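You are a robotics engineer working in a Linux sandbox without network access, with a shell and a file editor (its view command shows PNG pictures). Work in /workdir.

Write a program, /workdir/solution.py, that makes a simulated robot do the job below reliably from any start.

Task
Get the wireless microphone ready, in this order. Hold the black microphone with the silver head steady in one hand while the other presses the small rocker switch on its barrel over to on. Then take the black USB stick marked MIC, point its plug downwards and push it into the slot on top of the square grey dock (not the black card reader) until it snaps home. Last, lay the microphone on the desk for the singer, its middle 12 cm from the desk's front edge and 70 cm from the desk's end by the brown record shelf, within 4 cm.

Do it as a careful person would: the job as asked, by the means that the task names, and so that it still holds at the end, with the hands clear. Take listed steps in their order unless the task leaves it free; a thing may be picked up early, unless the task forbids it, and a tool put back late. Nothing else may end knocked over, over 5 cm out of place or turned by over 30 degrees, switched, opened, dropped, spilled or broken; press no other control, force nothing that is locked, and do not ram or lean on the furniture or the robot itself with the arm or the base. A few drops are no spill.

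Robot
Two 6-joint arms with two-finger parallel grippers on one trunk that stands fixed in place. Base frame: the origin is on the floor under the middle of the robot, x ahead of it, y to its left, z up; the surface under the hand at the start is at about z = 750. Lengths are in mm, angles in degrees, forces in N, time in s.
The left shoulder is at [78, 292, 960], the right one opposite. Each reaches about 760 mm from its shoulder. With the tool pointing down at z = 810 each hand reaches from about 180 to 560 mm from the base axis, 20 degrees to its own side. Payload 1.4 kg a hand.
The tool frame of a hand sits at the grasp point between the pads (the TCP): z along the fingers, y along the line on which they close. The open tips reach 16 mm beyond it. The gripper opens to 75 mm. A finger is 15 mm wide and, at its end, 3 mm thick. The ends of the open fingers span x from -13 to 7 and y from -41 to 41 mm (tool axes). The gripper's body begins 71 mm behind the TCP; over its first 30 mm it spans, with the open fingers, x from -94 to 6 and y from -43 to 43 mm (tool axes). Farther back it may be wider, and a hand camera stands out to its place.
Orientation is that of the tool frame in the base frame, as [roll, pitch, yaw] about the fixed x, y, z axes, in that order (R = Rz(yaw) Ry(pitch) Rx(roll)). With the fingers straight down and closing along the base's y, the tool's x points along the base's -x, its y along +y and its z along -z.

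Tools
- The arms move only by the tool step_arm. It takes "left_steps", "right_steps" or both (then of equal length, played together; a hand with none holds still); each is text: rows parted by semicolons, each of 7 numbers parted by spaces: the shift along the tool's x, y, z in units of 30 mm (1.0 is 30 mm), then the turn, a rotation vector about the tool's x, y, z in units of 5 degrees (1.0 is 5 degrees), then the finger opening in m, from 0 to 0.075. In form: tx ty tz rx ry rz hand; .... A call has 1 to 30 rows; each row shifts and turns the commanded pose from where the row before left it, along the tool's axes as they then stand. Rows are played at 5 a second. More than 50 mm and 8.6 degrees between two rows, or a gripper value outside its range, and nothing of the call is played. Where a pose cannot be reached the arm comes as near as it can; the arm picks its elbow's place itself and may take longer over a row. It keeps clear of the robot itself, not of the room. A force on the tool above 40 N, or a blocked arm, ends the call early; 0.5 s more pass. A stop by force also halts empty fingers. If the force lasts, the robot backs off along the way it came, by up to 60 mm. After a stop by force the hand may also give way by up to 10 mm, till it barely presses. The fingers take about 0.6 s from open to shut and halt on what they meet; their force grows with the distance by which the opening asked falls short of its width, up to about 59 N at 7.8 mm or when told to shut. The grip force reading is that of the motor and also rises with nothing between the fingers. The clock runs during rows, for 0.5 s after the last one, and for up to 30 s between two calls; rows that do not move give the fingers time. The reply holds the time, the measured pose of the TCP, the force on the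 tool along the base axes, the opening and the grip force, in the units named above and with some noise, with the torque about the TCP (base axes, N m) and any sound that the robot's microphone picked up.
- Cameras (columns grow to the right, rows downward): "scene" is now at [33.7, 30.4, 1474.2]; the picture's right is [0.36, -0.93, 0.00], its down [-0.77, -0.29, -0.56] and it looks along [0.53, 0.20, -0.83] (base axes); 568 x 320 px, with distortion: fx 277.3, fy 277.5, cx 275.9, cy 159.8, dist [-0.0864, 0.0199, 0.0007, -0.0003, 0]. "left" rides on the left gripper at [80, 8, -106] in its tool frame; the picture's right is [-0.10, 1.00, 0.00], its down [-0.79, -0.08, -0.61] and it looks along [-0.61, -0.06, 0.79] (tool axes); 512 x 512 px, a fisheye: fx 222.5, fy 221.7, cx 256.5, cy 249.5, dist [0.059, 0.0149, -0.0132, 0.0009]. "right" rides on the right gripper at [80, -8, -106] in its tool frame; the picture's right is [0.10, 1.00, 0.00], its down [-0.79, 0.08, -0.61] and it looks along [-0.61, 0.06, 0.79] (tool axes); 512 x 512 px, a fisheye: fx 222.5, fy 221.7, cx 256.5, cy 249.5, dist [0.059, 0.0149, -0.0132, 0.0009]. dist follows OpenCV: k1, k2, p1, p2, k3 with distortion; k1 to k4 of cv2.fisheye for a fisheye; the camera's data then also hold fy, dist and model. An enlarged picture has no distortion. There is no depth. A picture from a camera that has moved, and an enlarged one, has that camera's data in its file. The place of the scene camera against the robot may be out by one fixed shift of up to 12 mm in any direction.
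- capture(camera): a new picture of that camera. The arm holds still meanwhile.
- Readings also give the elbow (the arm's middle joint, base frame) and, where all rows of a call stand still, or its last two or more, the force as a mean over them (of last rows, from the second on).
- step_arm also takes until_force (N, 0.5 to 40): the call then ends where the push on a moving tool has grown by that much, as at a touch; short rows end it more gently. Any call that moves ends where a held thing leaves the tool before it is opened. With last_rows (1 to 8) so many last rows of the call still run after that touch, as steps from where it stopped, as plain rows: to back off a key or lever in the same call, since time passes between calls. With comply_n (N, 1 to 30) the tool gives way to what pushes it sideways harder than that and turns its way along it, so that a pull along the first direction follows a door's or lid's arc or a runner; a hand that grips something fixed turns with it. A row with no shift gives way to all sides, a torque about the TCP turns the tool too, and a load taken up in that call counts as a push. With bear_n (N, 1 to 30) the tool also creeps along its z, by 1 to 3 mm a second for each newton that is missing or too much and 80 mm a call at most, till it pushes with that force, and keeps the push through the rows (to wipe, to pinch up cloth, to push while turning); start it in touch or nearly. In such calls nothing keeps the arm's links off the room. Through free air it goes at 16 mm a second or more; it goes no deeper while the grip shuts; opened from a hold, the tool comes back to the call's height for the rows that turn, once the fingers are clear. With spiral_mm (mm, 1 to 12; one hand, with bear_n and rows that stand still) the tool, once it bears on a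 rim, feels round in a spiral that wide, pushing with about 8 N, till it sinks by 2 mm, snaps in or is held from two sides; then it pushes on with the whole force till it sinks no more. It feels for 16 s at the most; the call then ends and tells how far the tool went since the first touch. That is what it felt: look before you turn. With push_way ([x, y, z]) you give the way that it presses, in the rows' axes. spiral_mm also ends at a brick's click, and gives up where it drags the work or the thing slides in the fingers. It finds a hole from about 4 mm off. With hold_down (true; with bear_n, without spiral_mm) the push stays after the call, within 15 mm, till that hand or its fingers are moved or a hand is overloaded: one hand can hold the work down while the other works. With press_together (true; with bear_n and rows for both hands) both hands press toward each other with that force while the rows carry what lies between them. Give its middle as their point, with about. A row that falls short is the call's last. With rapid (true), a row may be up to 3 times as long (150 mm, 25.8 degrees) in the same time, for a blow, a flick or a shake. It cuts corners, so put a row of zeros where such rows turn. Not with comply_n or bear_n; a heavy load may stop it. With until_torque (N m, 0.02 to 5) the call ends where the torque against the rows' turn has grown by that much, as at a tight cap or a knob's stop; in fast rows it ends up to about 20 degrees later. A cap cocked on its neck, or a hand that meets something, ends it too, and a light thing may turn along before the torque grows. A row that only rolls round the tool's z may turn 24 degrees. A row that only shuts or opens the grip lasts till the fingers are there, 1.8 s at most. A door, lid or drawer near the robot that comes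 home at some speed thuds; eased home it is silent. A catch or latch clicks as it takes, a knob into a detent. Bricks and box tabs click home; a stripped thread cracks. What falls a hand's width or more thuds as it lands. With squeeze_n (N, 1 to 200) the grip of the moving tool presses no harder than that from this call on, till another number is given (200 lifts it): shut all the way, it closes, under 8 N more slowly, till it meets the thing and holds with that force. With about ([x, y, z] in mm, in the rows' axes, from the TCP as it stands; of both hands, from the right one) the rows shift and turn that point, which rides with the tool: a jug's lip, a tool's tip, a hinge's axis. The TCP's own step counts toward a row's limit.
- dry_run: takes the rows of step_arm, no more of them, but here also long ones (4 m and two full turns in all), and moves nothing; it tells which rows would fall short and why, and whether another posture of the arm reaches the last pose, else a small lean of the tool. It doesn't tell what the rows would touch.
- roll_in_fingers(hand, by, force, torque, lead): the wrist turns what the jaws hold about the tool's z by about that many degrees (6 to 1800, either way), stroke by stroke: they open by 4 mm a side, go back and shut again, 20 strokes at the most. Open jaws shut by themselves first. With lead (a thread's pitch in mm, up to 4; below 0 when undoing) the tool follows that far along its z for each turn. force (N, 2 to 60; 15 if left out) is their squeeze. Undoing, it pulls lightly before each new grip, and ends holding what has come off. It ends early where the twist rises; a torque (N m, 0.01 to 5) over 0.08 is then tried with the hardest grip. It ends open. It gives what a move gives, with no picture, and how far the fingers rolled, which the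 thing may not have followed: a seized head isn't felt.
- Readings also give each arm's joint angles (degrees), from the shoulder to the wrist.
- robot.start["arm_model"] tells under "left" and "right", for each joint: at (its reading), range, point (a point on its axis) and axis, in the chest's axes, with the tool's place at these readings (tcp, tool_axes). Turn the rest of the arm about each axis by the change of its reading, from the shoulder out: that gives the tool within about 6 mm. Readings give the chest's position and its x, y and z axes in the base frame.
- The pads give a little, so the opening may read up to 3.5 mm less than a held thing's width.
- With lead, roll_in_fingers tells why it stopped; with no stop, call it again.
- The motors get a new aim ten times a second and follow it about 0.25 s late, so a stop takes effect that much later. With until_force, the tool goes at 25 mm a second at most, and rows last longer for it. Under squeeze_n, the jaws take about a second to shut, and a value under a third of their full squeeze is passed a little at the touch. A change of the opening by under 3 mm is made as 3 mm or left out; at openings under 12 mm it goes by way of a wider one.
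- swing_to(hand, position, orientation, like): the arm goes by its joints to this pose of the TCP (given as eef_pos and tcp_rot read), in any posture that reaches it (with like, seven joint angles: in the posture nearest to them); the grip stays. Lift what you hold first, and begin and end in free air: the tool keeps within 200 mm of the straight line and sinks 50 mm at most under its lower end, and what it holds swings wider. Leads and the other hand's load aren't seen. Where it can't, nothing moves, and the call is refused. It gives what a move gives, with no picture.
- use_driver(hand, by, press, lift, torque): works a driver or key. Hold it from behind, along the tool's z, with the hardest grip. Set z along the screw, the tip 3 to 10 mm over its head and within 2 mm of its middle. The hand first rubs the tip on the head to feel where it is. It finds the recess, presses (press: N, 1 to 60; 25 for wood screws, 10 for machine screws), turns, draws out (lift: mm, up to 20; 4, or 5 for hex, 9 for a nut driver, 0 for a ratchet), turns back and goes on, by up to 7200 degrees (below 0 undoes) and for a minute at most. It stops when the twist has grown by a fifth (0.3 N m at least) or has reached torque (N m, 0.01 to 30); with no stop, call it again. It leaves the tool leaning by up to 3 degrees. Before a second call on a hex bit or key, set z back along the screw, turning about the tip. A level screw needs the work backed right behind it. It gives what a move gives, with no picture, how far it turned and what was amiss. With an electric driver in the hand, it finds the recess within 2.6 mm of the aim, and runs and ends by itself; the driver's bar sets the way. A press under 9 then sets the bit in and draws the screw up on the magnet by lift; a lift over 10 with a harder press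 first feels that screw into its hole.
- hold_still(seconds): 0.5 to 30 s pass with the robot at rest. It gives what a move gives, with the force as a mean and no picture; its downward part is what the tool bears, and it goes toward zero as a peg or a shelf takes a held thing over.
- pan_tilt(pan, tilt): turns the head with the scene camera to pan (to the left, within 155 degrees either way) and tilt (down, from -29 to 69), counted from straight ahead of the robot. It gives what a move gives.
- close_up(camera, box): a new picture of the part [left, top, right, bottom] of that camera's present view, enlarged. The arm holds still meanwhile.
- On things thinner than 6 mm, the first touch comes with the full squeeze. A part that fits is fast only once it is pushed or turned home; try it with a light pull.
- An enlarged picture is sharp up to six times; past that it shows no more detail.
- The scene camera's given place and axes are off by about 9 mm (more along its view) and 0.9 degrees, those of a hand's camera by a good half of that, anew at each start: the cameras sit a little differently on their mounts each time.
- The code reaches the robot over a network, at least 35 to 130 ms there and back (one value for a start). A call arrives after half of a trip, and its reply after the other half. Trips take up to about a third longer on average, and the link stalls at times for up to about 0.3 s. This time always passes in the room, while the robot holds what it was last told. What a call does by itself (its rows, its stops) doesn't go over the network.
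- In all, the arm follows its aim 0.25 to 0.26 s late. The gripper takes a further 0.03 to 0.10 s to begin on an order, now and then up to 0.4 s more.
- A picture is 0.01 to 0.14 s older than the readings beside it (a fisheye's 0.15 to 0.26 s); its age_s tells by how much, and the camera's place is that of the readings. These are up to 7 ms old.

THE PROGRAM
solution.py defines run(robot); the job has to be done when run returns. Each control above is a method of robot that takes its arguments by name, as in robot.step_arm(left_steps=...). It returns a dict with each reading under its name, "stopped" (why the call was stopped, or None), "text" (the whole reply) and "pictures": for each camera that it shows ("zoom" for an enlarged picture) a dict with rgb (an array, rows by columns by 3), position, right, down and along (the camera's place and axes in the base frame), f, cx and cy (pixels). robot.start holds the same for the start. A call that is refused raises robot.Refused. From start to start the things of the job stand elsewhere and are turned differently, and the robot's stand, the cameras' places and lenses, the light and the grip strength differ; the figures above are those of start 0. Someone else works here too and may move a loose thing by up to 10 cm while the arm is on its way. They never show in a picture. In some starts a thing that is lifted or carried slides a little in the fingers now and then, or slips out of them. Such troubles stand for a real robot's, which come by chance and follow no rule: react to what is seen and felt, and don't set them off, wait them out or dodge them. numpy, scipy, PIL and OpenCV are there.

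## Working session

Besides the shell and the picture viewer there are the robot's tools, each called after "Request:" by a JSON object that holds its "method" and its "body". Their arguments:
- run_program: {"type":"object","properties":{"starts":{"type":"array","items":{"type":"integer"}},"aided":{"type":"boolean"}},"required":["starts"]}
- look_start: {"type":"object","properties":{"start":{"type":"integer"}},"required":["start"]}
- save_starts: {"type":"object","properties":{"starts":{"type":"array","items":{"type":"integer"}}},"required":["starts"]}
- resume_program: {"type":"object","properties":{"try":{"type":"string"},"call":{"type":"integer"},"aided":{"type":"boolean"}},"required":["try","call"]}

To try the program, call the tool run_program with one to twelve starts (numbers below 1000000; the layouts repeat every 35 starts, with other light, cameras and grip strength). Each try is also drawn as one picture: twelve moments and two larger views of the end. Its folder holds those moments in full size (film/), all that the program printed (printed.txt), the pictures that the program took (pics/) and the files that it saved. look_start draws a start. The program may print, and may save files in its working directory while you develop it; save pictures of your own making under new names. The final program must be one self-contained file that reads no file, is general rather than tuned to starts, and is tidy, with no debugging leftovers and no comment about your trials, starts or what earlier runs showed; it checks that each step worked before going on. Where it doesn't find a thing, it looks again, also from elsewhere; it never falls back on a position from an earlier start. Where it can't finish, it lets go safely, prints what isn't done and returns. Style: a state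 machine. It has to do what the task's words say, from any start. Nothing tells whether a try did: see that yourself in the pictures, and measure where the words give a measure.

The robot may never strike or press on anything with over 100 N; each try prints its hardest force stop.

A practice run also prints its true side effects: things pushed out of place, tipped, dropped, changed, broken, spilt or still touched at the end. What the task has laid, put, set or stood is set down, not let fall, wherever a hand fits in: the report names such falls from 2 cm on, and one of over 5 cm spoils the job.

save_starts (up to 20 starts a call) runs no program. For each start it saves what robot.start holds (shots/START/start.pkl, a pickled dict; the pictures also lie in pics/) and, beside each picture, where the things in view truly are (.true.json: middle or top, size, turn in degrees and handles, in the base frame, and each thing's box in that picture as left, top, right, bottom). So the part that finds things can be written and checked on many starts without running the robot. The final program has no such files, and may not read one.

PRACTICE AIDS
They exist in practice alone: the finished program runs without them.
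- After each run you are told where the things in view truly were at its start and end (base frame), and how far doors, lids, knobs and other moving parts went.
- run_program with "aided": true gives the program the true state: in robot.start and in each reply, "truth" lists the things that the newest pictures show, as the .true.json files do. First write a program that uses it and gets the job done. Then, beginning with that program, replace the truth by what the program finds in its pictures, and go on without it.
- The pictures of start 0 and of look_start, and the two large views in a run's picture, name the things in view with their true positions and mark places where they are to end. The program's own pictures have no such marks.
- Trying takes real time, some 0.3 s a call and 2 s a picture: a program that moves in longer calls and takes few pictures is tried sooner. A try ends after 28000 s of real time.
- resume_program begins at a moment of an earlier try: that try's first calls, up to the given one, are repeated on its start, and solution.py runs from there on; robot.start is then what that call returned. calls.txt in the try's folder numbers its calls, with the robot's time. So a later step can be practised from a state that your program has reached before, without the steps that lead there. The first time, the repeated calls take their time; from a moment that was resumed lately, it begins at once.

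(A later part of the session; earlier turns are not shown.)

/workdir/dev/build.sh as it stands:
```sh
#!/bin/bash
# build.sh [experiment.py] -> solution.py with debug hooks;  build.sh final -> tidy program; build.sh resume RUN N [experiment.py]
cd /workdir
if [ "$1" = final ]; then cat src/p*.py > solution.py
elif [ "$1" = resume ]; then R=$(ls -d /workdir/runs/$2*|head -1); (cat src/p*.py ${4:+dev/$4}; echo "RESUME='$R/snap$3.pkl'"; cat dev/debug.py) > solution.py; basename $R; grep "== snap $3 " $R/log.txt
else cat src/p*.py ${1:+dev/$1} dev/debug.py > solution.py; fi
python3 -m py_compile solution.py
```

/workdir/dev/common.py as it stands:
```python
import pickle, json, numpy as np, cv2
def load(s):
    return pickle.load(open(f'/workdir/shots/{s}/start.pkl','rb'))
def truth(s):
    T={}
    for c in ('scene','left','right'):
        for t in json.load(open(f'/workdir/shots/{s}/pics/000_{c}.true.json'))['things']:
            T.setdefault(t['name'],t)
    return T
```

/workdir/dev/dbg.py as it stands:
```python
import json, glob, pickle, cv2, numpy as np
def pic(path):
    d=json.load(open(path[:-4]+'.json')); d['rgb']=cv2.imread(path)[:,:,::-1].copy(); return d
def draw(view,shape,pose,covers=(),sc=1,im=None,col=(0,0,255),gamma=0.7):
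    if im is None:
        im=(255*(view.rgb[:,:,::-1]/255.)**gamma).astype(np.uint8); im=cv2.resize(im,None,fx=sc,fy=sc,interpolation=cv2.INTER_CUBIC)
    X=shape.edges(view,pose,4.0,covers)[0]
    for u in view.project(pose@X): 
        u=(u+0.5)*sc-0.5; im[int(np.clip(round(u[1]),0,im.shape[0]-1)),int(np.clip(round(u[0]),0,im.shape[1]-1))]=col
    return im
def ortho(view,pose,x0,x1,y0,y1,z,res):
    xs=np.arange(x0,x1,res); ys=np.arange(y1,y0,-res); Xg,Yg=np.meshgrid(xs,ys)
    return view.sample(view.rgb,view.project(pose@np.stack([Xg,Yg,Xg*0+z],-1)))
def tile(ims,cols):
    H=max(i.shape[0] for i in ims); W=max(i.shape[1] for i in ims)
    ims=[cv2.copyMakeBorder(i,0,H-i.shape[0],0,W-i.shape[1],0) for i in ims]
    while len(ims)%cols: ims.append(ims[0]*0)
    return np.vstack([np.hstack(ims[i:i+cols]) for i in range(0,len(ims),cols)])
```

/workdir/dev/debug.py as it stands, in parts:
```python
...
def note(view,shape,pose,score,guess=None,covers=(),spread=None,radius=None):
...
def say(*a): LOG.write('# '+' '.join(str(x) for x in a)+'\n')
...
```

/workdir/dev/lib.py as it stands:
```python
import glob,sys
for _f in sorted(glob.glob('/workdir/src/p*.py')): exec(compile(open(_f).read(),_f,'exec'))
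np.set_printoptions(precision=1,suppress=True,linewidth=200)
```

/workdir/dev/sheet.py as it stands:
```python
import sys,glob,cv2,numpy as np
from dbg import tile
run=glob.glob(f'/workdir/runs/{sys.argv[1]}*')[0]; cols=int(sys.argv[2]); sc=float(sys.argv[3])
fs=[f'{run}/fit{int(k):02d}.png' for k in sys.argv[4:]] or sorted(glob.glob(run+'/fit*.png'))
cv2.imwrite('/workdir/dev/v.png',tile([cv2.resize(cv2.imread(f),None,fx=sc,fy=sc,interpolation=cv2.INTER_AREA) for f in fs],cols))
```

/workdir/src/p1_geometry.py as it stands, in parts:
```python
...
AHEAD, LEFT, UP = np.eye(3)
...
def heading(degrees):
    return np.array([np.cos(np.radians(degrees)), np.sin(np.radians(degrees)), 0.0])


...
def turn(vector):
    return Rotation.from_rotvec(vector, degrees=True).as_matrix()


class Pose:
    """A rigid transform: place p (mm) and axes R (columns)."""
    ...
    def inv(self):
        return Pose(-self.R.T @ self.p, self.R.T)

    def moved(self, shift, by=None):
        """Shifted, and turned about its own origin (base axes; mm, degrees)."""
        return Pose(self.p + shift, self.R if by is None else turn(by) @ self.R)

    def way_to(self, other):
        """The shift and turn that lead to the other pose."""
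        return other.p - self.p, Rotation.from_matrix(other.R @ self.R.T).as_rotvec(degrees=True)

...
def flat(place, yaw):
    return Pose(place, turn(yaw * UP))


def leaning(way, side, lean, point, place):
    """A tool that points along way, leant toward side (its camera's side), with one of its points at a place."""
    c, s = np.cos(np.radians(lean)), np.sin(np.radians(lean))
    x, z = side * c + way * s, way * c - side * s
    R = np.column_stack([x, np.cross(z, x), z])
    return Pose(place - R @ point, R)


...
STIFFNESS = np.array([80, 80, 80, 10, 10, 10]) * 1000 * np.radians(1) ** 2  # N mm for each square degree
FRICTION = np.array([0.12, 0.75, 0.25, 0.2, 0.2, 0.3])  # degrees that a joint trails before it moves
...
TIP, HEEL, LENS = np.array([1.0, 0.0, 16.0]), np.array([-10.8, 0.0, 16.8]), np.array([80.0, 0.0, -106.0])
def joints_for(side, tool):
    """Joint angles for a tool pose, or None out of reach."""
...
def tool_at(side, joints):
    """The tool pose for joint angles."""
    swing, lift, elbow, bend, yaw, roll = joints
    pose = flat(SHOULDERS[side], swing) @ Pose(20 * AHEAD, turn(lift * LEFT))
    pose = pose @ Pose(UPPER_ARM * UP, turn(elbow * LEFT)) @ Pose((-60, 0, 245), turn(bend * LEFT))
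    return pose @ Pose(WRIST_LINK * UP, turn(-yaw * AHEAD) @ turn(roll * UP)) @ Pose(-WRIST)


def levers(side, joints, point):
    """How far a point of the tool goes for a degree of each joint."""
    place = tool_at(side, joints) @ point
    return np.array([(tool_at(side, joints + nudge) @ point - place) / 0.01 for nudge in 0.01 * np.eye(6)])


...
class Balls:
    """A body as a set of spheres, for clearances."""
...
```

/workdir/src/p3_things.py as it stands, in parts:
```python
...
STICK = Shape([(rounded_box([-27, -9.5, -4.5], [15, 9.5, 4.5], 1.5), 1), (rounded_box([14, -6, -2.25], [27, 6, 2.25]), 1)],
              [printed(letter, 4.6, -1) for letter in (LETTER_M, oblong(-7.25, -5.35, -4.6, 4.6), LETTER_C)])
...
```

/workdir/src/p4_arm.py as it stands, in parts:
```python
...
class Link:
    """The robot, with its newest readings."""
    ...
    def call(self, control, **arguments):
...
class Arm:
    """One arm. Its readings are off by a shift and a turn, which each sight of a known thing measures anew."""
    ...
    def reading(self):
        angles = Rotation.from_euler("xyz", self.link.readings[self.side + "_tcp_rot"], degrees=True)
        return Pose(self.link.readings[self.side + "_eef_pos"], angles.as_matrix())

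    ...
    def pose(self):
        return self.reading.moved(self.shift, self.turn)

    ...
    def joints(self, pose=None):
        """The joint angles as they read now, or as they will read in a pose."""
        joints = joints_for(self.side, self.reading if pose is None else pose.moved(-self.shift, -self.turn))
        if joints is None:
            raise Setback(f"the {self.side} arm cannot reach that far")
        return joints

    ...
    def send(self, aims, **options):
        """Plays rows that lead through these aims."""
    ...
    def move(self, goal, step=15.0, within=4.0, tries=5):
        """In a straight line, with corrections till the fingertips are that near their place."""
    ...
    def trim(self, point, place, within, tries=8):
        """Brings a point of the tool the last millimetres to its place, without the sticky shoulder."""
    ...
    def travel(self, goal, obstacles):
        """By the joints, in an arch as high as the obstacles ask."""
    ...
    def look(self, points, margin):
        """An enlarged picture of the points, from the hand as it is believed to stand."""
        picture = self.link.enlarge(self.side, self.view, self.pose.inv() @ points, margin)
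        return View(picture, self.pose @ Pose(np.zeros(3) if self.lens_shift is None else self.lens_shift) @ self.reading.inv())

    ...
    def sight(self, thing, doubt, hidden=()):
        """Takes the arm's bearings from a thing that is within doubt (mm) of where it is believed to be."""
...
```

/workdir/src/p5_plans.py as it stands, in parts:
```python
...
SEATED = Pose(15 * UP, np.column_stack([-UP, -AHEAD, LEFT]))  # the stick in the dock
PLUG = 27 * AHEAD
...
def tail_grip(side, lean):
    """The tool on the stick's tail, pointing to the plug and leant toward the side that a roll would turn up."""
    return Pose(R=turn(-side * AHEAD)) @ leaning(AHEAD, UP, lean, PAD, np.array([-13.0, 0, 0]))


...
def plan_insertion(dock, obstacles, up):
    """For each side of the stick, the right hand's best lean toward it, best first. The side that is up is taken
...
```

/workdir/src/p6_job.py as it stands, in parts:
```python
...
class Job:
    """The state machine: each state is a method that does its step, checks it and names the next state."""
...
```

View /workdir/dev/v.png

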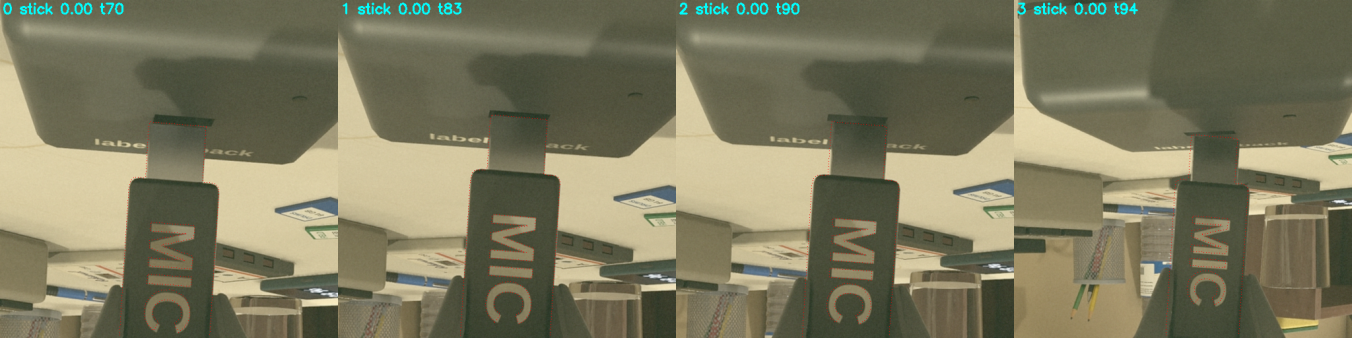

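```bash
cd /workdir
cat > dev/xp.py <<'E'

def tools(self):
    R,stick,dock=self.right,self.stick,self.dock; link=self.link
    def rep(tag):
        r=link.readings; rel=dock.pose.inv()@stick.pose
        say(tag,'plug',rel@PLUG,'turn',SEATED.way_to(rel)[1],'F',r['right_ft_force'],r['right_moment'],'aim-q',np.round(joints_for('right',R.aim)-R.joints(),2).tolist(),R.reading.way_to(R.aim)[0])
    def view():
        link.call('hold_still',seconds=0.5); v=R.look(dock.pose@np.array([[0,0,0],[0,0,30.]]),22); note(v,STICK,stick.pose,0); link.call('capture',camera='right')
        say([(link.truth[k]['centre'],link.truth[k]['yaw']) for k in('usb dock','microphone receiver')])
    return R,stick,dock,dock.pose.R[:,2],link,rep,view
E
cat dev/xp.py > dev/e8.py; cat >> dev/e8.py <<'E'
def push(self):
    R,stick,dock,axis,link,rep,view=tools(self)
    P=R.hold@PLUG
    R.trim(P,dock.pose@(0,10,3),1); R.trim(P,dock.pose@(0,10,0.5),1); rep('trim'); view()
    q=R.joints(); per=levers('right',q,P)@(-axis)/STIFFNESS; say(np.round(per,2).tolist()); f0=0
    try:
        for f in (1,2,4,6,8,10,13,16,20,24):
            R.send([tool_at('right',q+per*g+FRICTION*np.sign(per)*[0,1,1,1,0,0]) for g in np.linspace(f0,f,5)[[1,2,3,4,4]]]); f0=f; rep(f)
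            if f in (6,13): view()
    except Setback as e: say(e); rep('stop')
    view()
Job.push=push
E
dev/build.sh resume 016 4 e8.py
```

```text
016_start0
== snap 4 push call 44 t 66.5
```

Request:
{"method": "resume_program", "body": {"try": "016_start0", "call": 44, "aided": true}}

```text
start 0: the program ran to its end; ended at 84 s after 18 calls; force stops 0; side effects: receiver is still touched; picture: runs/018_start0/film.png
truly, at the start (base frame, mm): wireless microphone middle [557.0, 137.0, 772.0], turned -135.0 degrees; microphone switch middle [552.0, 159.0, 787.0], turned to -10.0 degrees (shut -10.0, open 10.0); usb dock middle [638.0, -63.0, 766.0], turned 92.0 degrees; desk front top [173.0, -315.0, 750.0], turned -135.0 degrees; pitch wheel middle [417.0, -368.0, 790.0], turned to -0.0 degrees (shut -40.0, open 40.0); modulation wheel middle [396.0, -389.0, 790.0], turned to -0.0 degrees (shut 0.0, open 80.0); volume slider middle [374.0, -412.0, 813.0], slid to 22.0 (shut 0.0, open 44.0); octave down button middle [461.0, -409.0, 807.0], slid to -0.0 (shut 0.0, open 2.0); octave up button middle [440.0, -431.0, 807.0], slid to -0.0 (shut 0.0, open 2.0); first octave c key middle [358.0, -442.0, 799.0], turned to -0.0 degrees (shut 0.0, open 3.0); midi keyboard power switch middle [418.0, -454.0, 808.0], turned to 10.0 degrees (shut -10.0, open 10.0); first octave d key middle [341.0, -462.0, 799.0], turned to -0.0 degrees (shut 0.0, open 3.0); first octave c sharp key middle [373.0, -473.0, 804.0], turned to -0.0 degrees (shut 0.0, open 3.0); first octave e key middle [322.0, -480.0, 799.0], turned to -0.0 degrees (shut 0.0, open 3.0); first octave d sharp key middle [353.0, -494.0, 804.0], turned to -0.0 degrees (shut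 0.0, open 3.0); first octave f key middle [307.0, -493.0, 799.0], turned to -0.0 degrees (shut 0.0, open 3.0)
truly, at the end (base frame, mm): wireless microphone middle [557.0, 137.0, 772.0], turned -135.0 degrees; usb dock middle [640.0, -63.0, 766.0], turned 90.0 degrees; desk front top [173.0, -315.0, 750.0], turned -135.0 degrees; microphone receiver middle [632.0, -68.0, 809.0], turned 92.0 degrees; reader cord middle [623.0, -37.0, 754.0]; card reader middle [658.0, 50.0, 763.0], turned -136.0 degrees; usb stick middle [580.0, -204.0, 754.0], turned -65.0 degrees; usb stick middle [620.0, -224.0, 754.0], turned -57.0 degrees; usb stick middle [617.0, -270.0, 754.0], turned -35.0 degrees; memory card middle [811.0, 25.0, 751.0], turned -125.0 degrees; usb stick middle [597.0, -316.0, 754.0], turned -73.0 degrees; memory card middle [852.0, 51.0, 751.0], turned -150.0 degrees; tape eject key middle [854.0, -212.0, 792.0], slid to -0.0 (shut 0.0, open 2.0); tape stop key middle [874.0, -192.0, 792.0], slid to -0.0 (shut 0.0, open 2.0); tape forward key middle [894.0, -173.0, 792.0], slid to -0.0 (shut 0.0, open 2.0); tape play key middle [914.0, -153.0, 792.0], slid to -0.0 (shut 0.0, open 2.0)
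truly, parts that move: microphone switch turns from -10 (shut) to 10 (open) degrees: -10 at the start, -10 to -10 on the way, -10 at the end; pitch wheel turns from -40 (shut) to 40 (open) degrees: -0 at the start, -0 to -0 on the way, -0 at the end; modulation wheel turns from 0 (shut) to 80 (open) degrees: -0 at the start, -0 to -0 on the way, -0 at the end; volume slider slides from 0 (shut) to 44 (open) mm: 22 at the start, 22 to 22 on the way, 22 at the end; octave down button slides from 0 (shut) to 2 (open) mm: -0 at the start, -0 to -0 on the way, -0 at the end; octave up button slides from 0 (shut) to 2 (open) mm: -0 at the start, -0 to -0 on the way, -0 at the end; first octave c key turns from 0 (shut) to 3 (open) degrees: -0 at the start, -0 to -0 on the way, -0 at the end; midi keyboard power switch turns from -10 (shut) to 10 (open) degrees: 10 at the start, 10 to 10 on the way, 10 at the end
```

```bash
cd /workdir; grep -E '^#|stopped' runs/018_start0/log.txt | cut -c1-260
```

```text
# trim plug [-0.4 10.2  2.5] turn [2.5 1.1 0.6] F [-2.1, -2.0, -1.1] [0.02, -0.05, 0.03] aim-q [0.18, -0.08, -0.73, 0.35, 0.13, 0.03] [1.4 3.2 4.7]
# [([638.0, -63.0, 766.0], 91.0), ([632.0, -67.0, 810.0], 92.0)]
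# [0.01, 0.43, 0.29, 0.9, 0.16, -0.01]
# 1 plug [-2.  12.3 -0.1] turn [2.9 1.3 0.6] F [1.6, 0.7, 2.3] [0.0, 0.04, 0.01] aim-q [0.05, 1.29, 0.0, 1.09, 0.18, 0.04] [ -6.7  -2.1 -15.6]
# 2 plug [-2.1 12.1 -0.6] turn [2.9 1.1 0.6] F [2.4, 1.3, 3.5] [0.0, 0.03, 0.03] aim-q [0.13, 1.7, 0.2, 2.15, 0.16, 0.02] [-12.5  -3.9 -23.2]
# 4 plug [-1.7 13.4 -1.6] turn [3.1 1.4 0.6] F [0.8, 0.8, 4.5] [-0.02, 0.02, 0.03] aim-q [-0.0, 2.54, 0.74, 3.73, 0.67, -0.04] [-22.6  -8.7 -37.9]
# 6 plug [-2.7 13.4 -2.3] turn [3.2 1.4 0.6] F [-0.2, -0.6, 8.3] [0.05, -0.12, -0.01] aim-q [0.11, 3.36, 1.32, 5.48, 0.93, 0.04] [-34.6 -12.3 -52.2]
# [([638.0, -63.0, 766.0], 91.0), ([630.0, -68.0, 808.0], 92.0)]
# 8 plug [-2.9 14.2 -3.4] turn [3.4 1.6 0.4] F [-2.8, -2.0, 8.2] [0.05, -0.12, 0.0] aim-q [0.06, 4.11, 1.99, 7.03, 1.42, -0.1] [-46.3 -17.  -65.3]
59 82.7 r n5  [624.8, -69.8, 830.1] [-178.9, 46.0, -175.6] F[0.5, 0.7, 0.8] o17.9/59.3 ['stops so far: 1', 'stopped in row 5 (right hand): the arm was blocked; the commanded pose is now the measured one']
# the right arm fell short: stopped in row 5 (right hand): the arm was blocked; the commanded pose is now the measured one
# stop plug [-1.8  8.1  2.6] turn [ 2.   1.3 -0. ] F [0.5, 0.7, 0.8] [0.04, -0.12, -0.05] aim-q [0.0, 0.0, 0.0, 0.0, 0.0, 0.0] [0. 0. 0.]
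# [([640.0, -63.0, 766.0], 90.0), ([632.0, -68.0, 809.0], 92.0)]
```

```bash
cd /workdir
cat dev/xp.py > dev/e8.py; cat >> dev/e8.py <<'E'
def push(self):
    R,stick,dock,axis,link,rep,view=tools(self)
    P=R.hold@PLUG; s=np.array([1,-1,0.])
    def tool(off,tilt):
        Rm=turn(np.cross(UP,s*[6,10,0])*tilt)@SEATED.R
        return dock.pose@Pose(np.array(off)*(s+UP)-Rm@PLUG,Rm)@R.hold.inv()
    R.move(tool((-2,-1,8),1),step=5,within=2); R.sight(dock,3); R.trim(P,dock.pose@(s*[-2,-1,0]+4*UP),0.6); rep('trim'); view()
    def press(poses,f0,f1):
        aims=[]
        for p,f in zip(poses,np.linspace(f0,f1,len(poses)+1)[1:]):
            q=R.joints(p); per=levers('right',q,P)@(-axis)/STIFFNESS
            aims.append(tool_at('right',q+per*f+FRICTION*np.sign(per)*[0,1,0.5,0.5,0,0]))
        R.send(aims+aims[-1:])
    try:
        press([tool((-2,-1,z),1) for z in (3,2,1,0)],0,0.3); rep('down'); view()
        for k in range(1,5):
            press([tool((-2+1.5*k,-1+1.5*k,0),1)]*2,0.8,0.8); rep(('drag',k))
        view()
        for t in (0.6,0.3,0):
            press([tool((4,5,-2),t)]*3,1.5,1.5); rep(('tilt',t))
        view(); f0=1.5
        for f in (3,5,7):
            press([tool((2,2,-5),0)]*4,f0,f); f0=f; rep(f)
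    except Setback as e: say(e); rep('stop')
    view()
Job.push=push
E
dev/build.sh resume 016 4 e8.py
```

```text
016_start0
== snap 4 push call 44 t 66.5
```

Request:
{"method": "resume_program", "body": {"try": "016_start0", "call": 44, "aided": true}}

```text
start 0: the program ran to its end; ended at 90 s after 25 calls; force stops 0; side effects: receiver is still touched; picture: runs/019_start0/film.png
truly, at the start (base frame, mm): wireless microphone middle [557.0, 137.0, 772.0], turned -135.0 degrees; microphone switch middle [552.0, 159.0, 787.0], turned to -10.0 degrees (shut -10.0, open 10.0); usb dock middle [638.0, -63.0, 766.0], turned 92.0 degrees; desk front top [173.0, -315.0, 750.0], turned -135.0 degrees; pitch wheel middle [417.0, -368.0, 790.0], turned to -0.0 degrees (shut -40.0, open 40.0); modulation wheel middle [396.0, -389.0, 790.0], turned to -0.0 degrees (shut 0.0, open 80.0); volume slider middle [374.0, -412.0, 813.0], slid to 22.0 (shut 0.0, open 44.0); octave down button middle [461.0, -409.0, 807.0], slid to -0.0 (shut 0.0, open 2.0); octave up button middle [440.0, -431.0, 807.0], slid to -0.0 (shut 0.0, open 2.0); first octave c key middle [358.0, -442.0, 799.0], turned to -0.0 degrees (shut 0.0, open 3.0); midi keyboard power switch middle [418.0, -454.0, 808.0], turned to 10.0 degrees (shut -10.0, open 10.0); first octave d key middle [341.0, -462.0, 799.0], turned to -0.0 degrees (shut 0.0, open 3.0); first octave c sharp key middle [373.0, -473.0, 804.0], turned to -0.0 degrees (shut 0.0, open 3.0); first octave e key middle [322.0, -480.0, 799.0], turned to -0.0 degrees (shut 0.0, open 3.0); first octave d sharp key middle [353.0, -494.0, 804.0], turned to -0.0 degrees (shut 0.0, open 3.0); first octave f key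 middle [307.0, -493.0, 799.0], turned to -0.0 degrees (shut 0.0, open 3.0)
truly, at the end (base frame, mm): wireless microphone middle [557.0, 137.0, 772.0], turned -135.0 degrees; usb dock middle [638.0, -63.0, 767.0], turned 92.0 degrees; desk front top [173.0, -315.0, 750.0], turned -135.0 degrees; microphone receiver middle [643.0, -61.0, 801.0], turned 93.0 degrees; reader cord middle [622.0, -37.0, 755.0]; card reader middle [658.0, 50.0, 763.0], turned -136.0 degrees; usb stick middle [580.0, -204.0, 754.0], turned -65.0 degrees; usb stick middle [620.0, -224.0, 754.0], turned -57.0 degrees; memory card middle [811.0, 25.0, 751.0], turned -125.0 degrees; usb stick middle [617.0, -270.0, 754.0], turned -35.0 degrees; memory card middle [852.0, 51.0, 751.0], turned -150.0 degrees; tape eject key middle [854.0, -212.0, 792.0], slid to -0.0 (shut 0.0, open 2.0); usb stick middle [597.0, -316.0, 754.0], turned -73.0 degrees; tape stop key middle [874.0, -192.0, 792.0], slid to -0.0 (shut 0.0, open 2.0); tape forward key middle [894.0, -173.0, 792.0], slid to -0.0 (shut 0.0, open 2.0); tape play key middle [914.0, -153.0, 792.0], slid to -0.0 (shut 0.0, open 2.0)
truly, parts that move: microphone switch turns from -10 (shut) to 10 (open) degrees: -10 at the start, -10 to -10 on the way, -10 at the end; pitch wheel turns from -40 (shut) to 40 (open) degrees: -0 at the start, -0 to -0 on the way, -0 at the end; modulation wheel turns from 0 (shut) to 80 (open) degrees: -0 at the start, -0 to -0 on the way, -0 at the end; volume slider slides from 0 (shut) to 44 (open) mm: 22 at the start, 22 to 22 on the way, 22 at the end; octave down button slides from 0 (shut) to 2 (open) mm: -0 at the start, -0 to -0 on the way, -0 at the end; octave up button slides from 0 (shut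) to 2 (open) mm: -0 at the start, -0 to -0 on the way, -0 at the end; first octave c key turns from 0 (shut) to 3 (open) degrees: -0 at the start, -0 to -0 on the way, -0 at the end; midi keyboard power switch turns from -10 (shut) to 10 (open) degrees: 10 at the start, 10 to 10 on the way, 10 at the end
```

```bash
cd /workdir; grep -E "^#|\['|fit" runs/019_start0/log.txt | cut -c1-200; cd dev; python3 sheet.py 019 5 0.6 1 2 3 4 5
```

```text
   fit 0 dock 0.88 [-0.9  3.8  0.8] [0.5 0.3 0.4]
# trim plug [-1.4 -0.1  0.4] turn [ 9.6  6.6 -0.4] F [-1.2, -0.4, 0.5] [-0.03, -0.03, 0.06] aim-q [0.11, -0.21, 0.5, -0.07, 0.22, 0.02] [-1.6  1.3 -0.8]
# [([639.0, -64.0, 766.0], 91.0), ([645.0, -61.0, 807.0], 93.0)]
# down plug [-3.2  1.2 -3.7] turn [ 9.9  6.6 -0.2] F [2.1, 0.4, 1.0] [-0.08, -0.01, -0.05] aim-q [-0.14, 1.13, -1.19, 1.35, 0.7, 0.14] [-3.2 -0.8 -7.3]
# [([638.0, -64.0, 766.0], 91.0), ([643.0, -62.0, 803.0], 93.0)]
# ('drag', 1) plug [-2.   0.6 -6.3] turn [10.1  6.4 -0.1] F [2.5, 1.8, 1.6] [-0.02, -0.06, -0.06] aim-q [-0.03, 2.12, -3.08, 2.81, 0.46, 0.14] [-4.5 -1.  -8.6]
# ('drag', 2) plug [-1.8  1.2 -6.1] turn [10.5  6.5 -0.1] F [-4.8, -1.8, 1.2] [-0.01, -0.06, -0.02] aim-q [0.01, 3.59, -5.79, 3.67, 0.38, 0.19] [-2.7  0.2 -9. ]
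# the right arm cannot reach that far
# stop plug [-1.8  1.2 -6.1] turn [10.5  6.5 -0.1] F [-4.8, -1.8, 1.2] [-0.01, -0.06, -0.02] aim-q [0.01, 3.59, -5.79, 3.67, 0.38, 0.19] [-2.7  0.2 -9. ]
# [([638.0, -63.0, 767.0], 92.0), ([643.0, -61.0, 801.0], 93.0)][ WARN:0@0.071] global loadsave.cpp:275 findDecoder imread_('/workdir/runs/019_start0/fit04.png'): can't open/read file: check file path/integrity
Traceback (most recent call last):
  File "/workdir/dev/sheet.py", line 5, in <module>
    cv2.imwrite('/workdir/dev/v.png',tile([cv2.resize(cv2.imread(f),None,fx=sc,fy=sc,interpolation=cv2.INTER_AREA) for f in fs],cols))
                                           ~~~~~~~~~~^^^^^^^^^^^^^^^^^^^^^^^^^^^^^^^^^^^^^^^^^^^^^^^^^^^^^^^^^^^^^
cv2.error: OpenCV(4.12.0) /io/opencv/modules/imgproc/src/resize.cpp:4208: error: (-215:Assertion failed) !ssize.empty() in function 'resize'
```

View /workdir/dev/v.png

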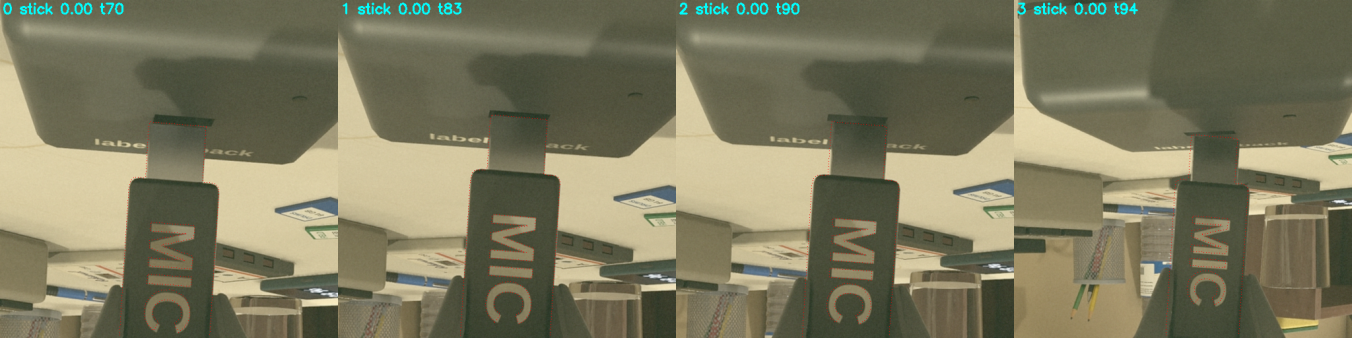

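```bash
cd /workdir/dev; python3 sheet.py 019 3 0.8 1 2 3; cat > t6.py <<'E'
from lib import *
from common import *
for s in (0,1,2,4,15,16,18,19,29,8,33,34):
    d=truth(s)['usb dock']; dock=flat((*d['centre'][:2],778),d['yaw'])
    v,side,lean=plan_insertion(dock,Balls(),0)[0]; out=[]
    for l in (lean-10,lean,lean+5,lean+10):
        q=joints_for('right',dock@SEATED@tail_grip(side,l)); out.append(None if q is None else round(516*(1-np.cos(np.radians(q[2]-13.8)/2))))
    print(s,side,lean,out,joints_for('right',dock@SEATED@tail_grip(side,lean)))
E
python3 t6.py
```

```text
0 0 55 [52, 85, 99, 112] [ 27.2  54.4  80.6  -7.2 -20.4  15.1]
1 0 55 [73, 106, 120, 132] [ 14.9  50.3  88.5 -10.4  22.7 -17. ]
2 0 55 [55, 87, 101, 113] [  2.8  53.7  81.5  -5.3 -26.3  20.3]
4 0 55 [57, 92, 107, 119] [ 25.7  53.4  83.2 -11.2  -7.9   5.6]
15 0 55 [98, 131, 146, 158] [ 25.2  45.9  97.4 -15.6 -20.4  15.1]
16 180 35 [None, 24, 43, 61] [ 26.8  64.1  48.8  35.1 -15.   22.5]
18 180 30 [None, 24, 45, 66] [24.3 63.2 48.8 38.   2.4 -4.1]
19 -90 35 [1, 37, 55, 71] [ 33.5  59.3  57.6  33.7 -19.9  31.2]
29 180 35 [None, 36, 55, 73] [ 20.9  59.9  56.9  31.   14.6 -21.8]
8 -90 30 [None, 36, 56, 75] [ 20.3  58.8  57.   36.4 -11.9  21.4]
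33 90 30 [None, 44, 65, 86] [18.3 56.7 61.3 32.  -2.1  3.7]
34 90 35 [2, 27, 39, 51] [ 16.2  62.   51.2  46.3  29.  -52.5]
```

View /workdir/dev/v.png

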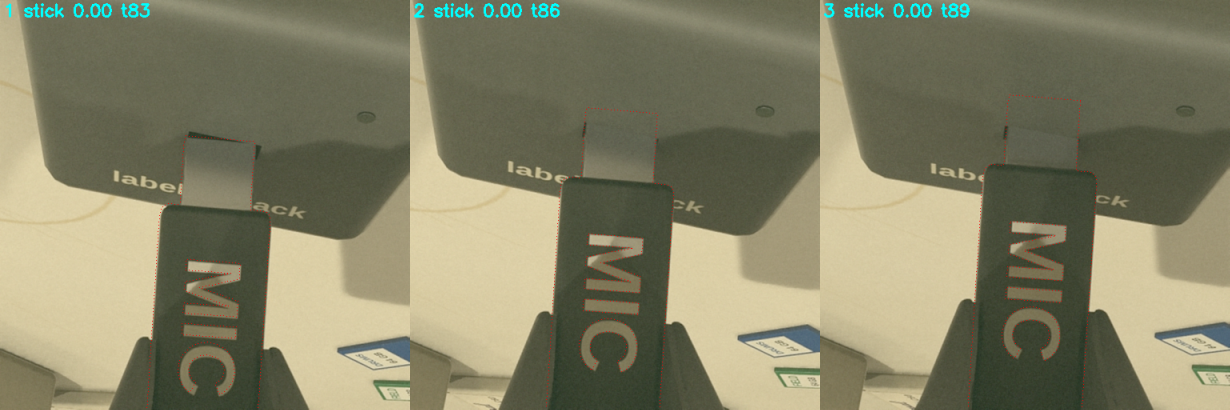

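```bash
cd /workdir
python3 - <<'E'
s=open('/workdir/dev/e8.py').read()
s=s.replace("s*[6,10,0]","s*[4,6,0]").replace("for k in range(1,5)","for k in range(1,4)").replace("(4,5,-2)","(2,2,-4)").replace("for f in (3,5,7):","for f in (3,5,7,8,9):").replace("(2,2,-5)","(1,1,-8)")
s=s.replace("rep('down'); view()","rep('down')")
open('/workdir/dev/e8.py','w').write(s)
E
dev/build.sh resume 016 4 e8.py
```

```text
016_start0
== snap 4 push call 44 t 66.5
```

Request:
{"method": "resume_program", "body": {"try": "016_start0", "call": 44, "aided": true}}

```text
start 0: the program ran to its end; ended at 96 s after 30 calls; force stops 0; side effects: receiver is still touched; picture: runs/020_start0/film.png
truly, at the start (base frame, mm): wireless microphone middle [557.0, 137.0, 772.0], turned -135.0 degrees; microphone switch middle [552.0, 159.0, 787.0], turned to -10.0 degrees (shut -10.0, open 10.0); usb dock middle [638.0, -63.0, 766.0], turned 92.0 degrees; desk front top [173.0, -315.0, 750.0], turned -135.0 degrees; pitch wheel middle [417.0, -368.0, 790.0], turned to -0.0 degrees (shut -40.0, open 40.0); modulation wheel middle [396.0, -389.0, 790.0], turned to -0.0 degrees (shut 0.0, open 80.0); volume slider middle [374.0, -412.0, 813.0], slid to 22.0 (shut 0.0, open 44.0); octave down button middle [461.0, -409.0, 807.0], slid to -0.0 (shut 0.0, open 2.0); octave up button middle [440.0, -431.0, 807.0], slid to -0.0 (shut 0.0, open 2.0); first octave c key middle [358.0, -442.0, 799.0], turned to -0.0 degrees (shut 0.0, open 3.0); midi keyboard power switch middle [418.0, -454.0, 808.0], turned to 10.0 degrees (shut -10.0, open 10.0); first octave d key middle [341.0, -462.0, 799.0], turned to -0.0 degrees (shut 0.0, open 3.0); first octave c sharp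 key middle [373.0, -473.0, 804.0], turned to -0.0 degrees (shut 0.0, open 3.0); first octave e key middle [322.0, -480.0, 799.0], turned to -0.0 degrees (shut 0.0, open 3.0); first octave d sharp key middle [353.0, -494.0, 804.0], turned to -0.0 degrees (shut 0.0, open 3.0); first octave f key middle [307.0, -493.0, 799.0], turned to -0.0 degrees (shut 0.0, open 3.0)
truly, at the end (base frame, mm): wireless microphone middle [557.0, 137.0, 772.0], turned -135.0 degrees; usb dock middle [644.0, -63.0, 766.0], turned 92.0 degrees; desk front top [173.0, -315.0, 750.0], turned -135.0 degrees; microphone receiver middle [647.0, -62.0, 809.0], turned 92.0 degrees; reader cord middle [625.0, -37.0, 754.0]; card reader middle [658.0, 50.0, 763.0], turned -136.0 degrees; usb stick middle [580.0, -204.0, 754.0], turned -65.0 degrees; usb stick middle [620.0, -224.0, 754.0], turned -57.0 degrees; memory card middle [811.0, 25.0, 751.0], turned -125.0 degrees; usb stick middle [617.0, -270.0, 754.0], turned -35.0 degrees; memory card middle [852.0, 51.0, 751.0], turned -150.0 degrees; usb stick middle [597.0, -316.0, 754.0], turned -73.0 degrees; tape eject key middle [854.0, -212.0, 792.0], slid to -0.0 (shut 0.0, open 2.0); tape stop key middle [874.0, -192.0, 792.0], slid to -0.0 (shut 0.0, open 2.0); tape forward key middle [894.0, -173.0, 792.0], slid to -0.0 (shut 0.0, open 2.0); tape play key middle [914.0, -153.0, 792.0], slid to -0.0 (shut 0.0, open 2.0)
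truly, parts that move: microphone switch turns from -10 (shut) to 10 (open) degrees: -10 at the start, -10 to -10 on the way, -10 at the end; pitch wheel turns from -40 (shut) to 40 (open) degrees: -0 at the start, -0 to -0 on the way, -0 at the end; modulation wheel turns from 0 (shut) to 80 (open) degrees: -0 at the start, -0 to -0 on the way, -0 at the end; volume slider slides from 0 (shut) to 44 (open) mm: 22 at the start, 22 to 22 on the way, 22 at the end; octave down button slides from 0 (shut) to 2 (open) mm: -0 at the start, -0 to -0 on the way, -0 at the end; octave up button slides from 0 (shut) to 2 (open) mm: -0 at the start, -0 to -0 on the way, -0 at the end; first octave c key turns from 0 (shut) to 3 (open) degrees: -0 at the start, -0 to -0 on the way, -0 at the end; midi keyboard power switch turns from -10 (shut) to 10 (open) degrees: 10 at the start, 10 to 10 on the way, 10 at the end
```

```bash
cd /workdir; grep -E "^#|\['|fit" runs/020_start0/log.txt | cut -c1-200; cd dev; python3 sheet.py 020 5 0.6
```

```text
   fit 0 dock 0.93 [-1.1  3.5  0.5] [0.2 0.1 0.4]
# trim plug [-2.   1.   4.2] turn [ 5.5  3.7 -0.2] F [1.1, 0.4, 1.4] [0.01, 0.02, 0.03] aim-q [0.22, 0.01, 0.4, -0.66, 0.05, 0.07] [-0.4  2.6 -1.3]
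# [([638.0, -63.0, 766.0], 92.0), ([642.0, -64.0, 811.0], 92.0)]
# down plug [-3.7  2.9  0.2] turn [ 6.3  4.2 -0.2] F [-0.9, -0.8, 2.0] [0.01, 0.03, -0.05] aim-q [0.02, 1.11, 0.02, -0.12, 0.23, -0.08] [ -2.4  -0.2 -11.6]
# ('drag', 1) plug [-3.   2.3  0. ] turn [ 6.3  4.1 -0.1] F [-1.5, -1.5, 2.5] [0.02, 0.02, -0.02] aim-q [0.1, 1.81, -0.81, 0.8, 0.18, -0.01] [ -4.   -0.1 -15.5]
# ('drag', 2) plug [-2.4  1.2 -0.3] turn [ 6.3  4.2 -0.1] F [-14.3, -8.3, 5.4] [0.07, -0.1, -0.05] aim-q [0.14, 2.09, -1.43, 1.15, 0.19, 0.09] [ -3.5   0.7 -15.2]
# ('drag', 3) plug [-1.3 -1.2 -0.2] turn [ 6.1  4.2 -0.2] F [-7.0, -4.1, 0.1] [0.02, 0.0, 0.01] aim-q [0.18, 2.17, -1.67, 1.51, 0.27, 0.08] [ -4.2   1.1 -15.3]
# [([640.0, -63.0, 766.0], 92.0), ([644.0, -63.0, 807.0], 92.0)]
# ('tilt', 0.6) plug [-0.7 -3.9 -0.9] turn [ 3.6  3.2 -0.3] F [4.7, 2.5, 4.7] [-0.06, 0.09, -0.03] aim-q [0.06, 0.98, 2.12, 0.07, 0.95, 0.34] [-12.6  -2.1 -24.3]
# ('tilt', 0.3) plug [-0.8 -4.1 -1.1] turn [ 1.4  2.2 -0.3] F [3.4, 1.6, 4.9] [-0.11, 0.12, -0.02] aim-q [-0.02, 1.32, 1.22, 1.06, 1.14, 0.61] [-12.8  -2.3 -24.4]
# ('tilt', 0) plug [-1.9 -5.5 -0.8] turn [-0.6  1.3 -0.4] F [2.3, 1.6, 4.1] [-0.14, 0.04, -0.02] aim-q [-0.03, 1.17, 1.47, 1.13, 1.49, 0.81] [-14.2  -1.7 -25. ]
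# [([643.0, -62.0, 766.0], 92.0), ([645.0, -63.0, 807.0], 92.0)]
# 3 plug [-0.2 -6.8 -1.8] turn [-1.6  0.7 -0.4] F [3.5, 1.9, 5.8] [-0.07, -0.01, -0.02] aim-q [-0.09, 2.18, 1.2, 4.03, 1.64, 0.49] [-24.8  -7.4 -40.1]
# 5 plug [-0.8 -5.1 -2.3] turn [-1.   0.7 -0.4] F [0.4, -0.3, 7.1] [-0.04, -0.1, -0.03] aim-q [-0.03, 3.04, 2.15, 5.0, 1.77, 0.37] [-35.9 -11.5 -56. ]
# 7 plug [-0.5 -4.9 -3.4] turn [-1.1  0.7 -0.4] F [-5.0, -2.5, 8.6] [-0.01, -0.2, 0.04] aim-q [-0.06, 3.93, 2.39, 7.33, 2.13, 0.31] [-48.3 -16.8 -70.2]
71 94.4 r n5  [639.4, -65.5, 829.2] [179.7, 50.5, -177.1] F[1.3, 0.7, 0.5] o17.9/59.0 ['stops so far: 1', 'stopped in row 5 (right hand): the arm was blocked; the commanded pose is now the measured on
# the right arm fell short: stopped in row 5 (right hand): the arm was blocked; the commanded pose is now the measured one
# stop plug [ -0.4 -11.3   3.5] turn [-2.7  0.5 -0.9] F [1.3, 0.7, 0.5] [0.0, -0.15, -0.07] aim-q [0.0, 0.0, 0.0, 0.0, 0.0, 0.0] [0. 0. 0.]
# [([644.0, -63.0, 766.0], 92.0), ([647.0, -62.0, 809.0], 92.0)]
```

View /workdir/dev/v.png

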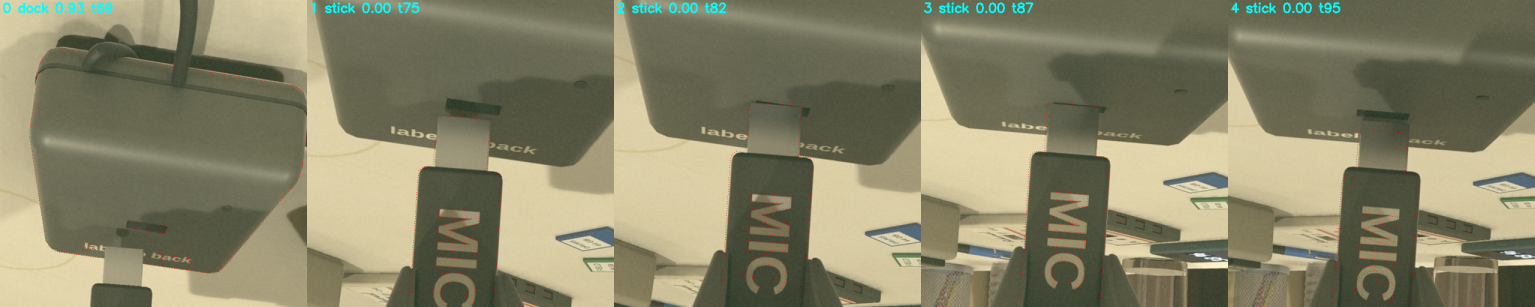

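```bash
cd /workdir
cat > dev/e7.py <<'E'

def run(robot):
    link=Link(robot); R=Arm(link,'right'); out=[]
    R.move(R.pose.moved((-20,0,60)),within=10)
    P=leaning(-UP,heading(-160),40,TIP,np.array([590,-80,900.])); R.travel(P,Balls()); R.send([P]*3)
    for j,(d,n) in enumerate([(np.r_[0.3*heading(20),0,0,0],14),(np.r_[0.3*heading(110),0,0,0],14),(np.r_[0.5*UP,0,0,0],14),(np.r_[0,0,0,0.1*heading(110)],16),(np.zeros(6),6)]):
        for k in range(n):
            g=P.moved(d[:3]*k,d[3:]*k); R.send([g]*2); r=link.call('hold_still',seconds=1.5)
            out.append((j,k,g.p,g.R,R.reading.p,R.reading.R,{a:b for a,b in r.items() if a.startswith('right')}))
        R.send([P]*3)
    pickle.dump(out,open('id.pkl','wb')); print(r['text'])
E
dev/build.sh e7.py; cat > dev/t5.py <<'E'
from lib import *
import pickle,glob
o=pickle.load(open(glob.glob('/workdir/runs/021*/id.pkl')[0],'rb'))
np.set_printoptions(precision=2,suppress=True,linewidth=200)
B=np.array([heading(20),heading(110),UP])
for j,k,gp,gR,p,R,r in o:
    g,t=Pose(gp,gR),Pose(p,R); q=joints_for('right',t)
    J=np.array([np.concatenate(t.way_to(tool_at('right',q+n))) for n in 0.01*np.eye(6)])/0.01
    w=np.r_[r.get('right_mean force',r['right_ft_force']),np.array(r['right_moment'])*1000*np.radians(1)]
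    a=q-J@w/STIFFNESS
    print(j,k,(a-joints_for('right',g))[:5],(q-joints_for('right',Pose(*o[0][2:4])))[:5])
E
```

```text
(no output)
```

Request:
{"method": "run_program", "body": {"starts": [0], "aided": true}}

```text
start 0: the program ran to its end; ended at 206 s after 136 calls; force stops 0; side effects: none; picture: runs/021_start0/film.png
truly, at the start (base frame, mm): wireless microphone middle [557.0, 137.0, 772.0], turned -135.0 degrees; microphone switch middle [552.0, 159.0, 787.0], turned to -10.0 degrees (shut -10.0, open 10.0); usb dock middle [638.0, -63.0, 766.0], turned 92.0 degrees; desk front top [173.0, -315.0, 750.0], turned -135.0 degrees; pitch wheel middle [417.0, -368.0, 790.0], turned to -0.0 degrees (shut -40.0, open 40.0); modulation wheel middle [396.0, -389.0, 790.0], turned to -0.0 degrees (shut 0.0, open 80.0); volume slider middle [374.0, -412.0, 813.0], slid to 22.0 (shut 0.0, open 44.0); octave down button middle [461.0, -409.0, 807.0], slid to -0.0 (shut 0.0, open 2.0); octave up button middle [440.0, -431.0, 807.0], slid to -0.0 (shut 0.0, open 2.0); first octave c key middle [358.0, -442.0, 799.0], turned to -0.0 degrees (shut 0.0, open 3.0); midi keyboard power switch middle [418.0, -454.0, 808.0], turned to 10.0 degrees (shut -10.0, open 10.0); first octave d key middle [341.0, -462.0, 799.0], turned to -0.0 degrees (shut 0.0, open 3.0); first octave c sharp key middle [373.0, -473.0, 804.0], turned to -0.0 degrees (shut 0.0, open 3.0); first octave e key middle [322.0, -480.0, 799.0], turned to -0.0 degrees (shut 0.0, open 3.0); first octave d sharp key middle [353.0, -494.0, 804.0], turned to -0.0 degrees (shut 0.0, open 3.0); first octave f key middle [307.0, -493.0, 799.0], turned to -0.0 degrees (shut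 0.0, open 3.0)
truly, at the end (base frame, mm): wireless microphone middle [557.0, 137.0, 772.0], turned -135.0 degrees; microphone switch middle [552.0, 159.0, 787.0], turned to -10.0 degrees (shut -10.0, open 10.0); usb dock middle [638.0, -63.0, 766.0], turned 92.0 degrees; desk front top [173.0, -315.0, 750.0], turned -135.0 degrees; reader cord middle [622.0, -37.0, 755.0]; usb stick middle [580.0, -204.0, 754.0], turned -65.0 degrees; card reader middle [658.0, 50.0, 763.0], turned -136.0 degrees; usb stick middle [620.0, -224.0, 754.0], turned -57.0 degrees; microphone receiver middle [445.0, 21.0, 754.0], turned -135.0 degrees; usb stick middle [617.0, -270.0, 754.0], turned -35.0 degrees; usb stick middle [597.0, -316.0, 754.0], turned -73.0 degrees; memory card middle [811.0, 25.0, 751.0], turned -125.0 degrees; tape eject key middle [854.0, -212.0, 792.0], slid to -0.0 (shut 0.0, open 2.0); tape stop key middle [874.0, -192.0, 792.0], slid to -0.0 (shut 0.0, open 2.0); memory card middle [852.0, 51.0, 751.0], turned -150.0 degrees; pitch wheel middle [417.0, -368.0, 790.0], turned to -0.0 degrees (shut -40.0, open 40.0)
truly, parts that move: microphone switch turns from -10 (shut) to 10 (open) degrees: -10 at the start, -10 to -10 on the way, -10 at the end; pitch wheel turns from -40 (shut) to 40 (open) degrees: -0 at the start, -0 to -0 on the way, -0 at the end; modulation wheel turns from 0 (shut) to 80 (open) degrees: -0 at the start, -0 to -0 on the way, -0 at the end; volume slider slides from 0 (shut) to 44 (open) mm: 22 at the start, 22 to 22 on the way, 22 at the end; octave down button slides from 0 (shut) to 2 (open) mm: -0 at the start, -0 to -0 on the way, -0 at the end; octave up button slides from 0 (shut) to 2 (open) mm: -0 at the start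, -0 to -0 on the way, -0 at the end; first octave c key turns from 0 (shut) to 3 (open) degrees: -0 at the start, -0 to -0 on the way, -0 at the end; midi keyboard power switch turns from -10 (shut) to 10 (open) degrees: 10 at the start, 10 to 10 on the way, 10 at the end
t: 205.2
left_eef_pos: [276.9, 186.5, 1032.7]
left_tcp_rot: [-179.6, 0.0, 180.0]
left_ft_force: [-0.5, 0.1, 0.2]
left_mean force: [0.06, -0.01, -0.02]
left_moment: [-0.04, 0.01, 0.0]
left_opening: 75.0
left_finger_force: 0.1
left_joint angles: [23.3, 3.6, 0.0, 88.9, 87.4, 89.6, 23.3]
left_elbow: [93.9, 284.9, 1223.0]
right_eef_pos: [578.7, -83.9, 906.5]
right_tcp_rot: [179.9, 39.2, -160.2]
right_ft_force: [3.4, 1.3, -0.2]
right_mean force: [3.81, 1.5, 0.19]
right_moment: [0.01, 0.03, -0.01]
right_opening: 75.0
right_finger_force: 0.0
right_joint angles: [23.0, 41.4, 0.0, 70.8, 28.6, 91.9, 2.5]
right_elbow: [239.0, -224.1, 1158.0]
chest position: [-0.1, 0.2, 960.0]
chest axes: [[1.0, 0.0, 0.0], [0.0, 1.0, 0.0], [0.0, 0.0, 1.0]]
head pan, tilt: [20.8, 55.7]
```

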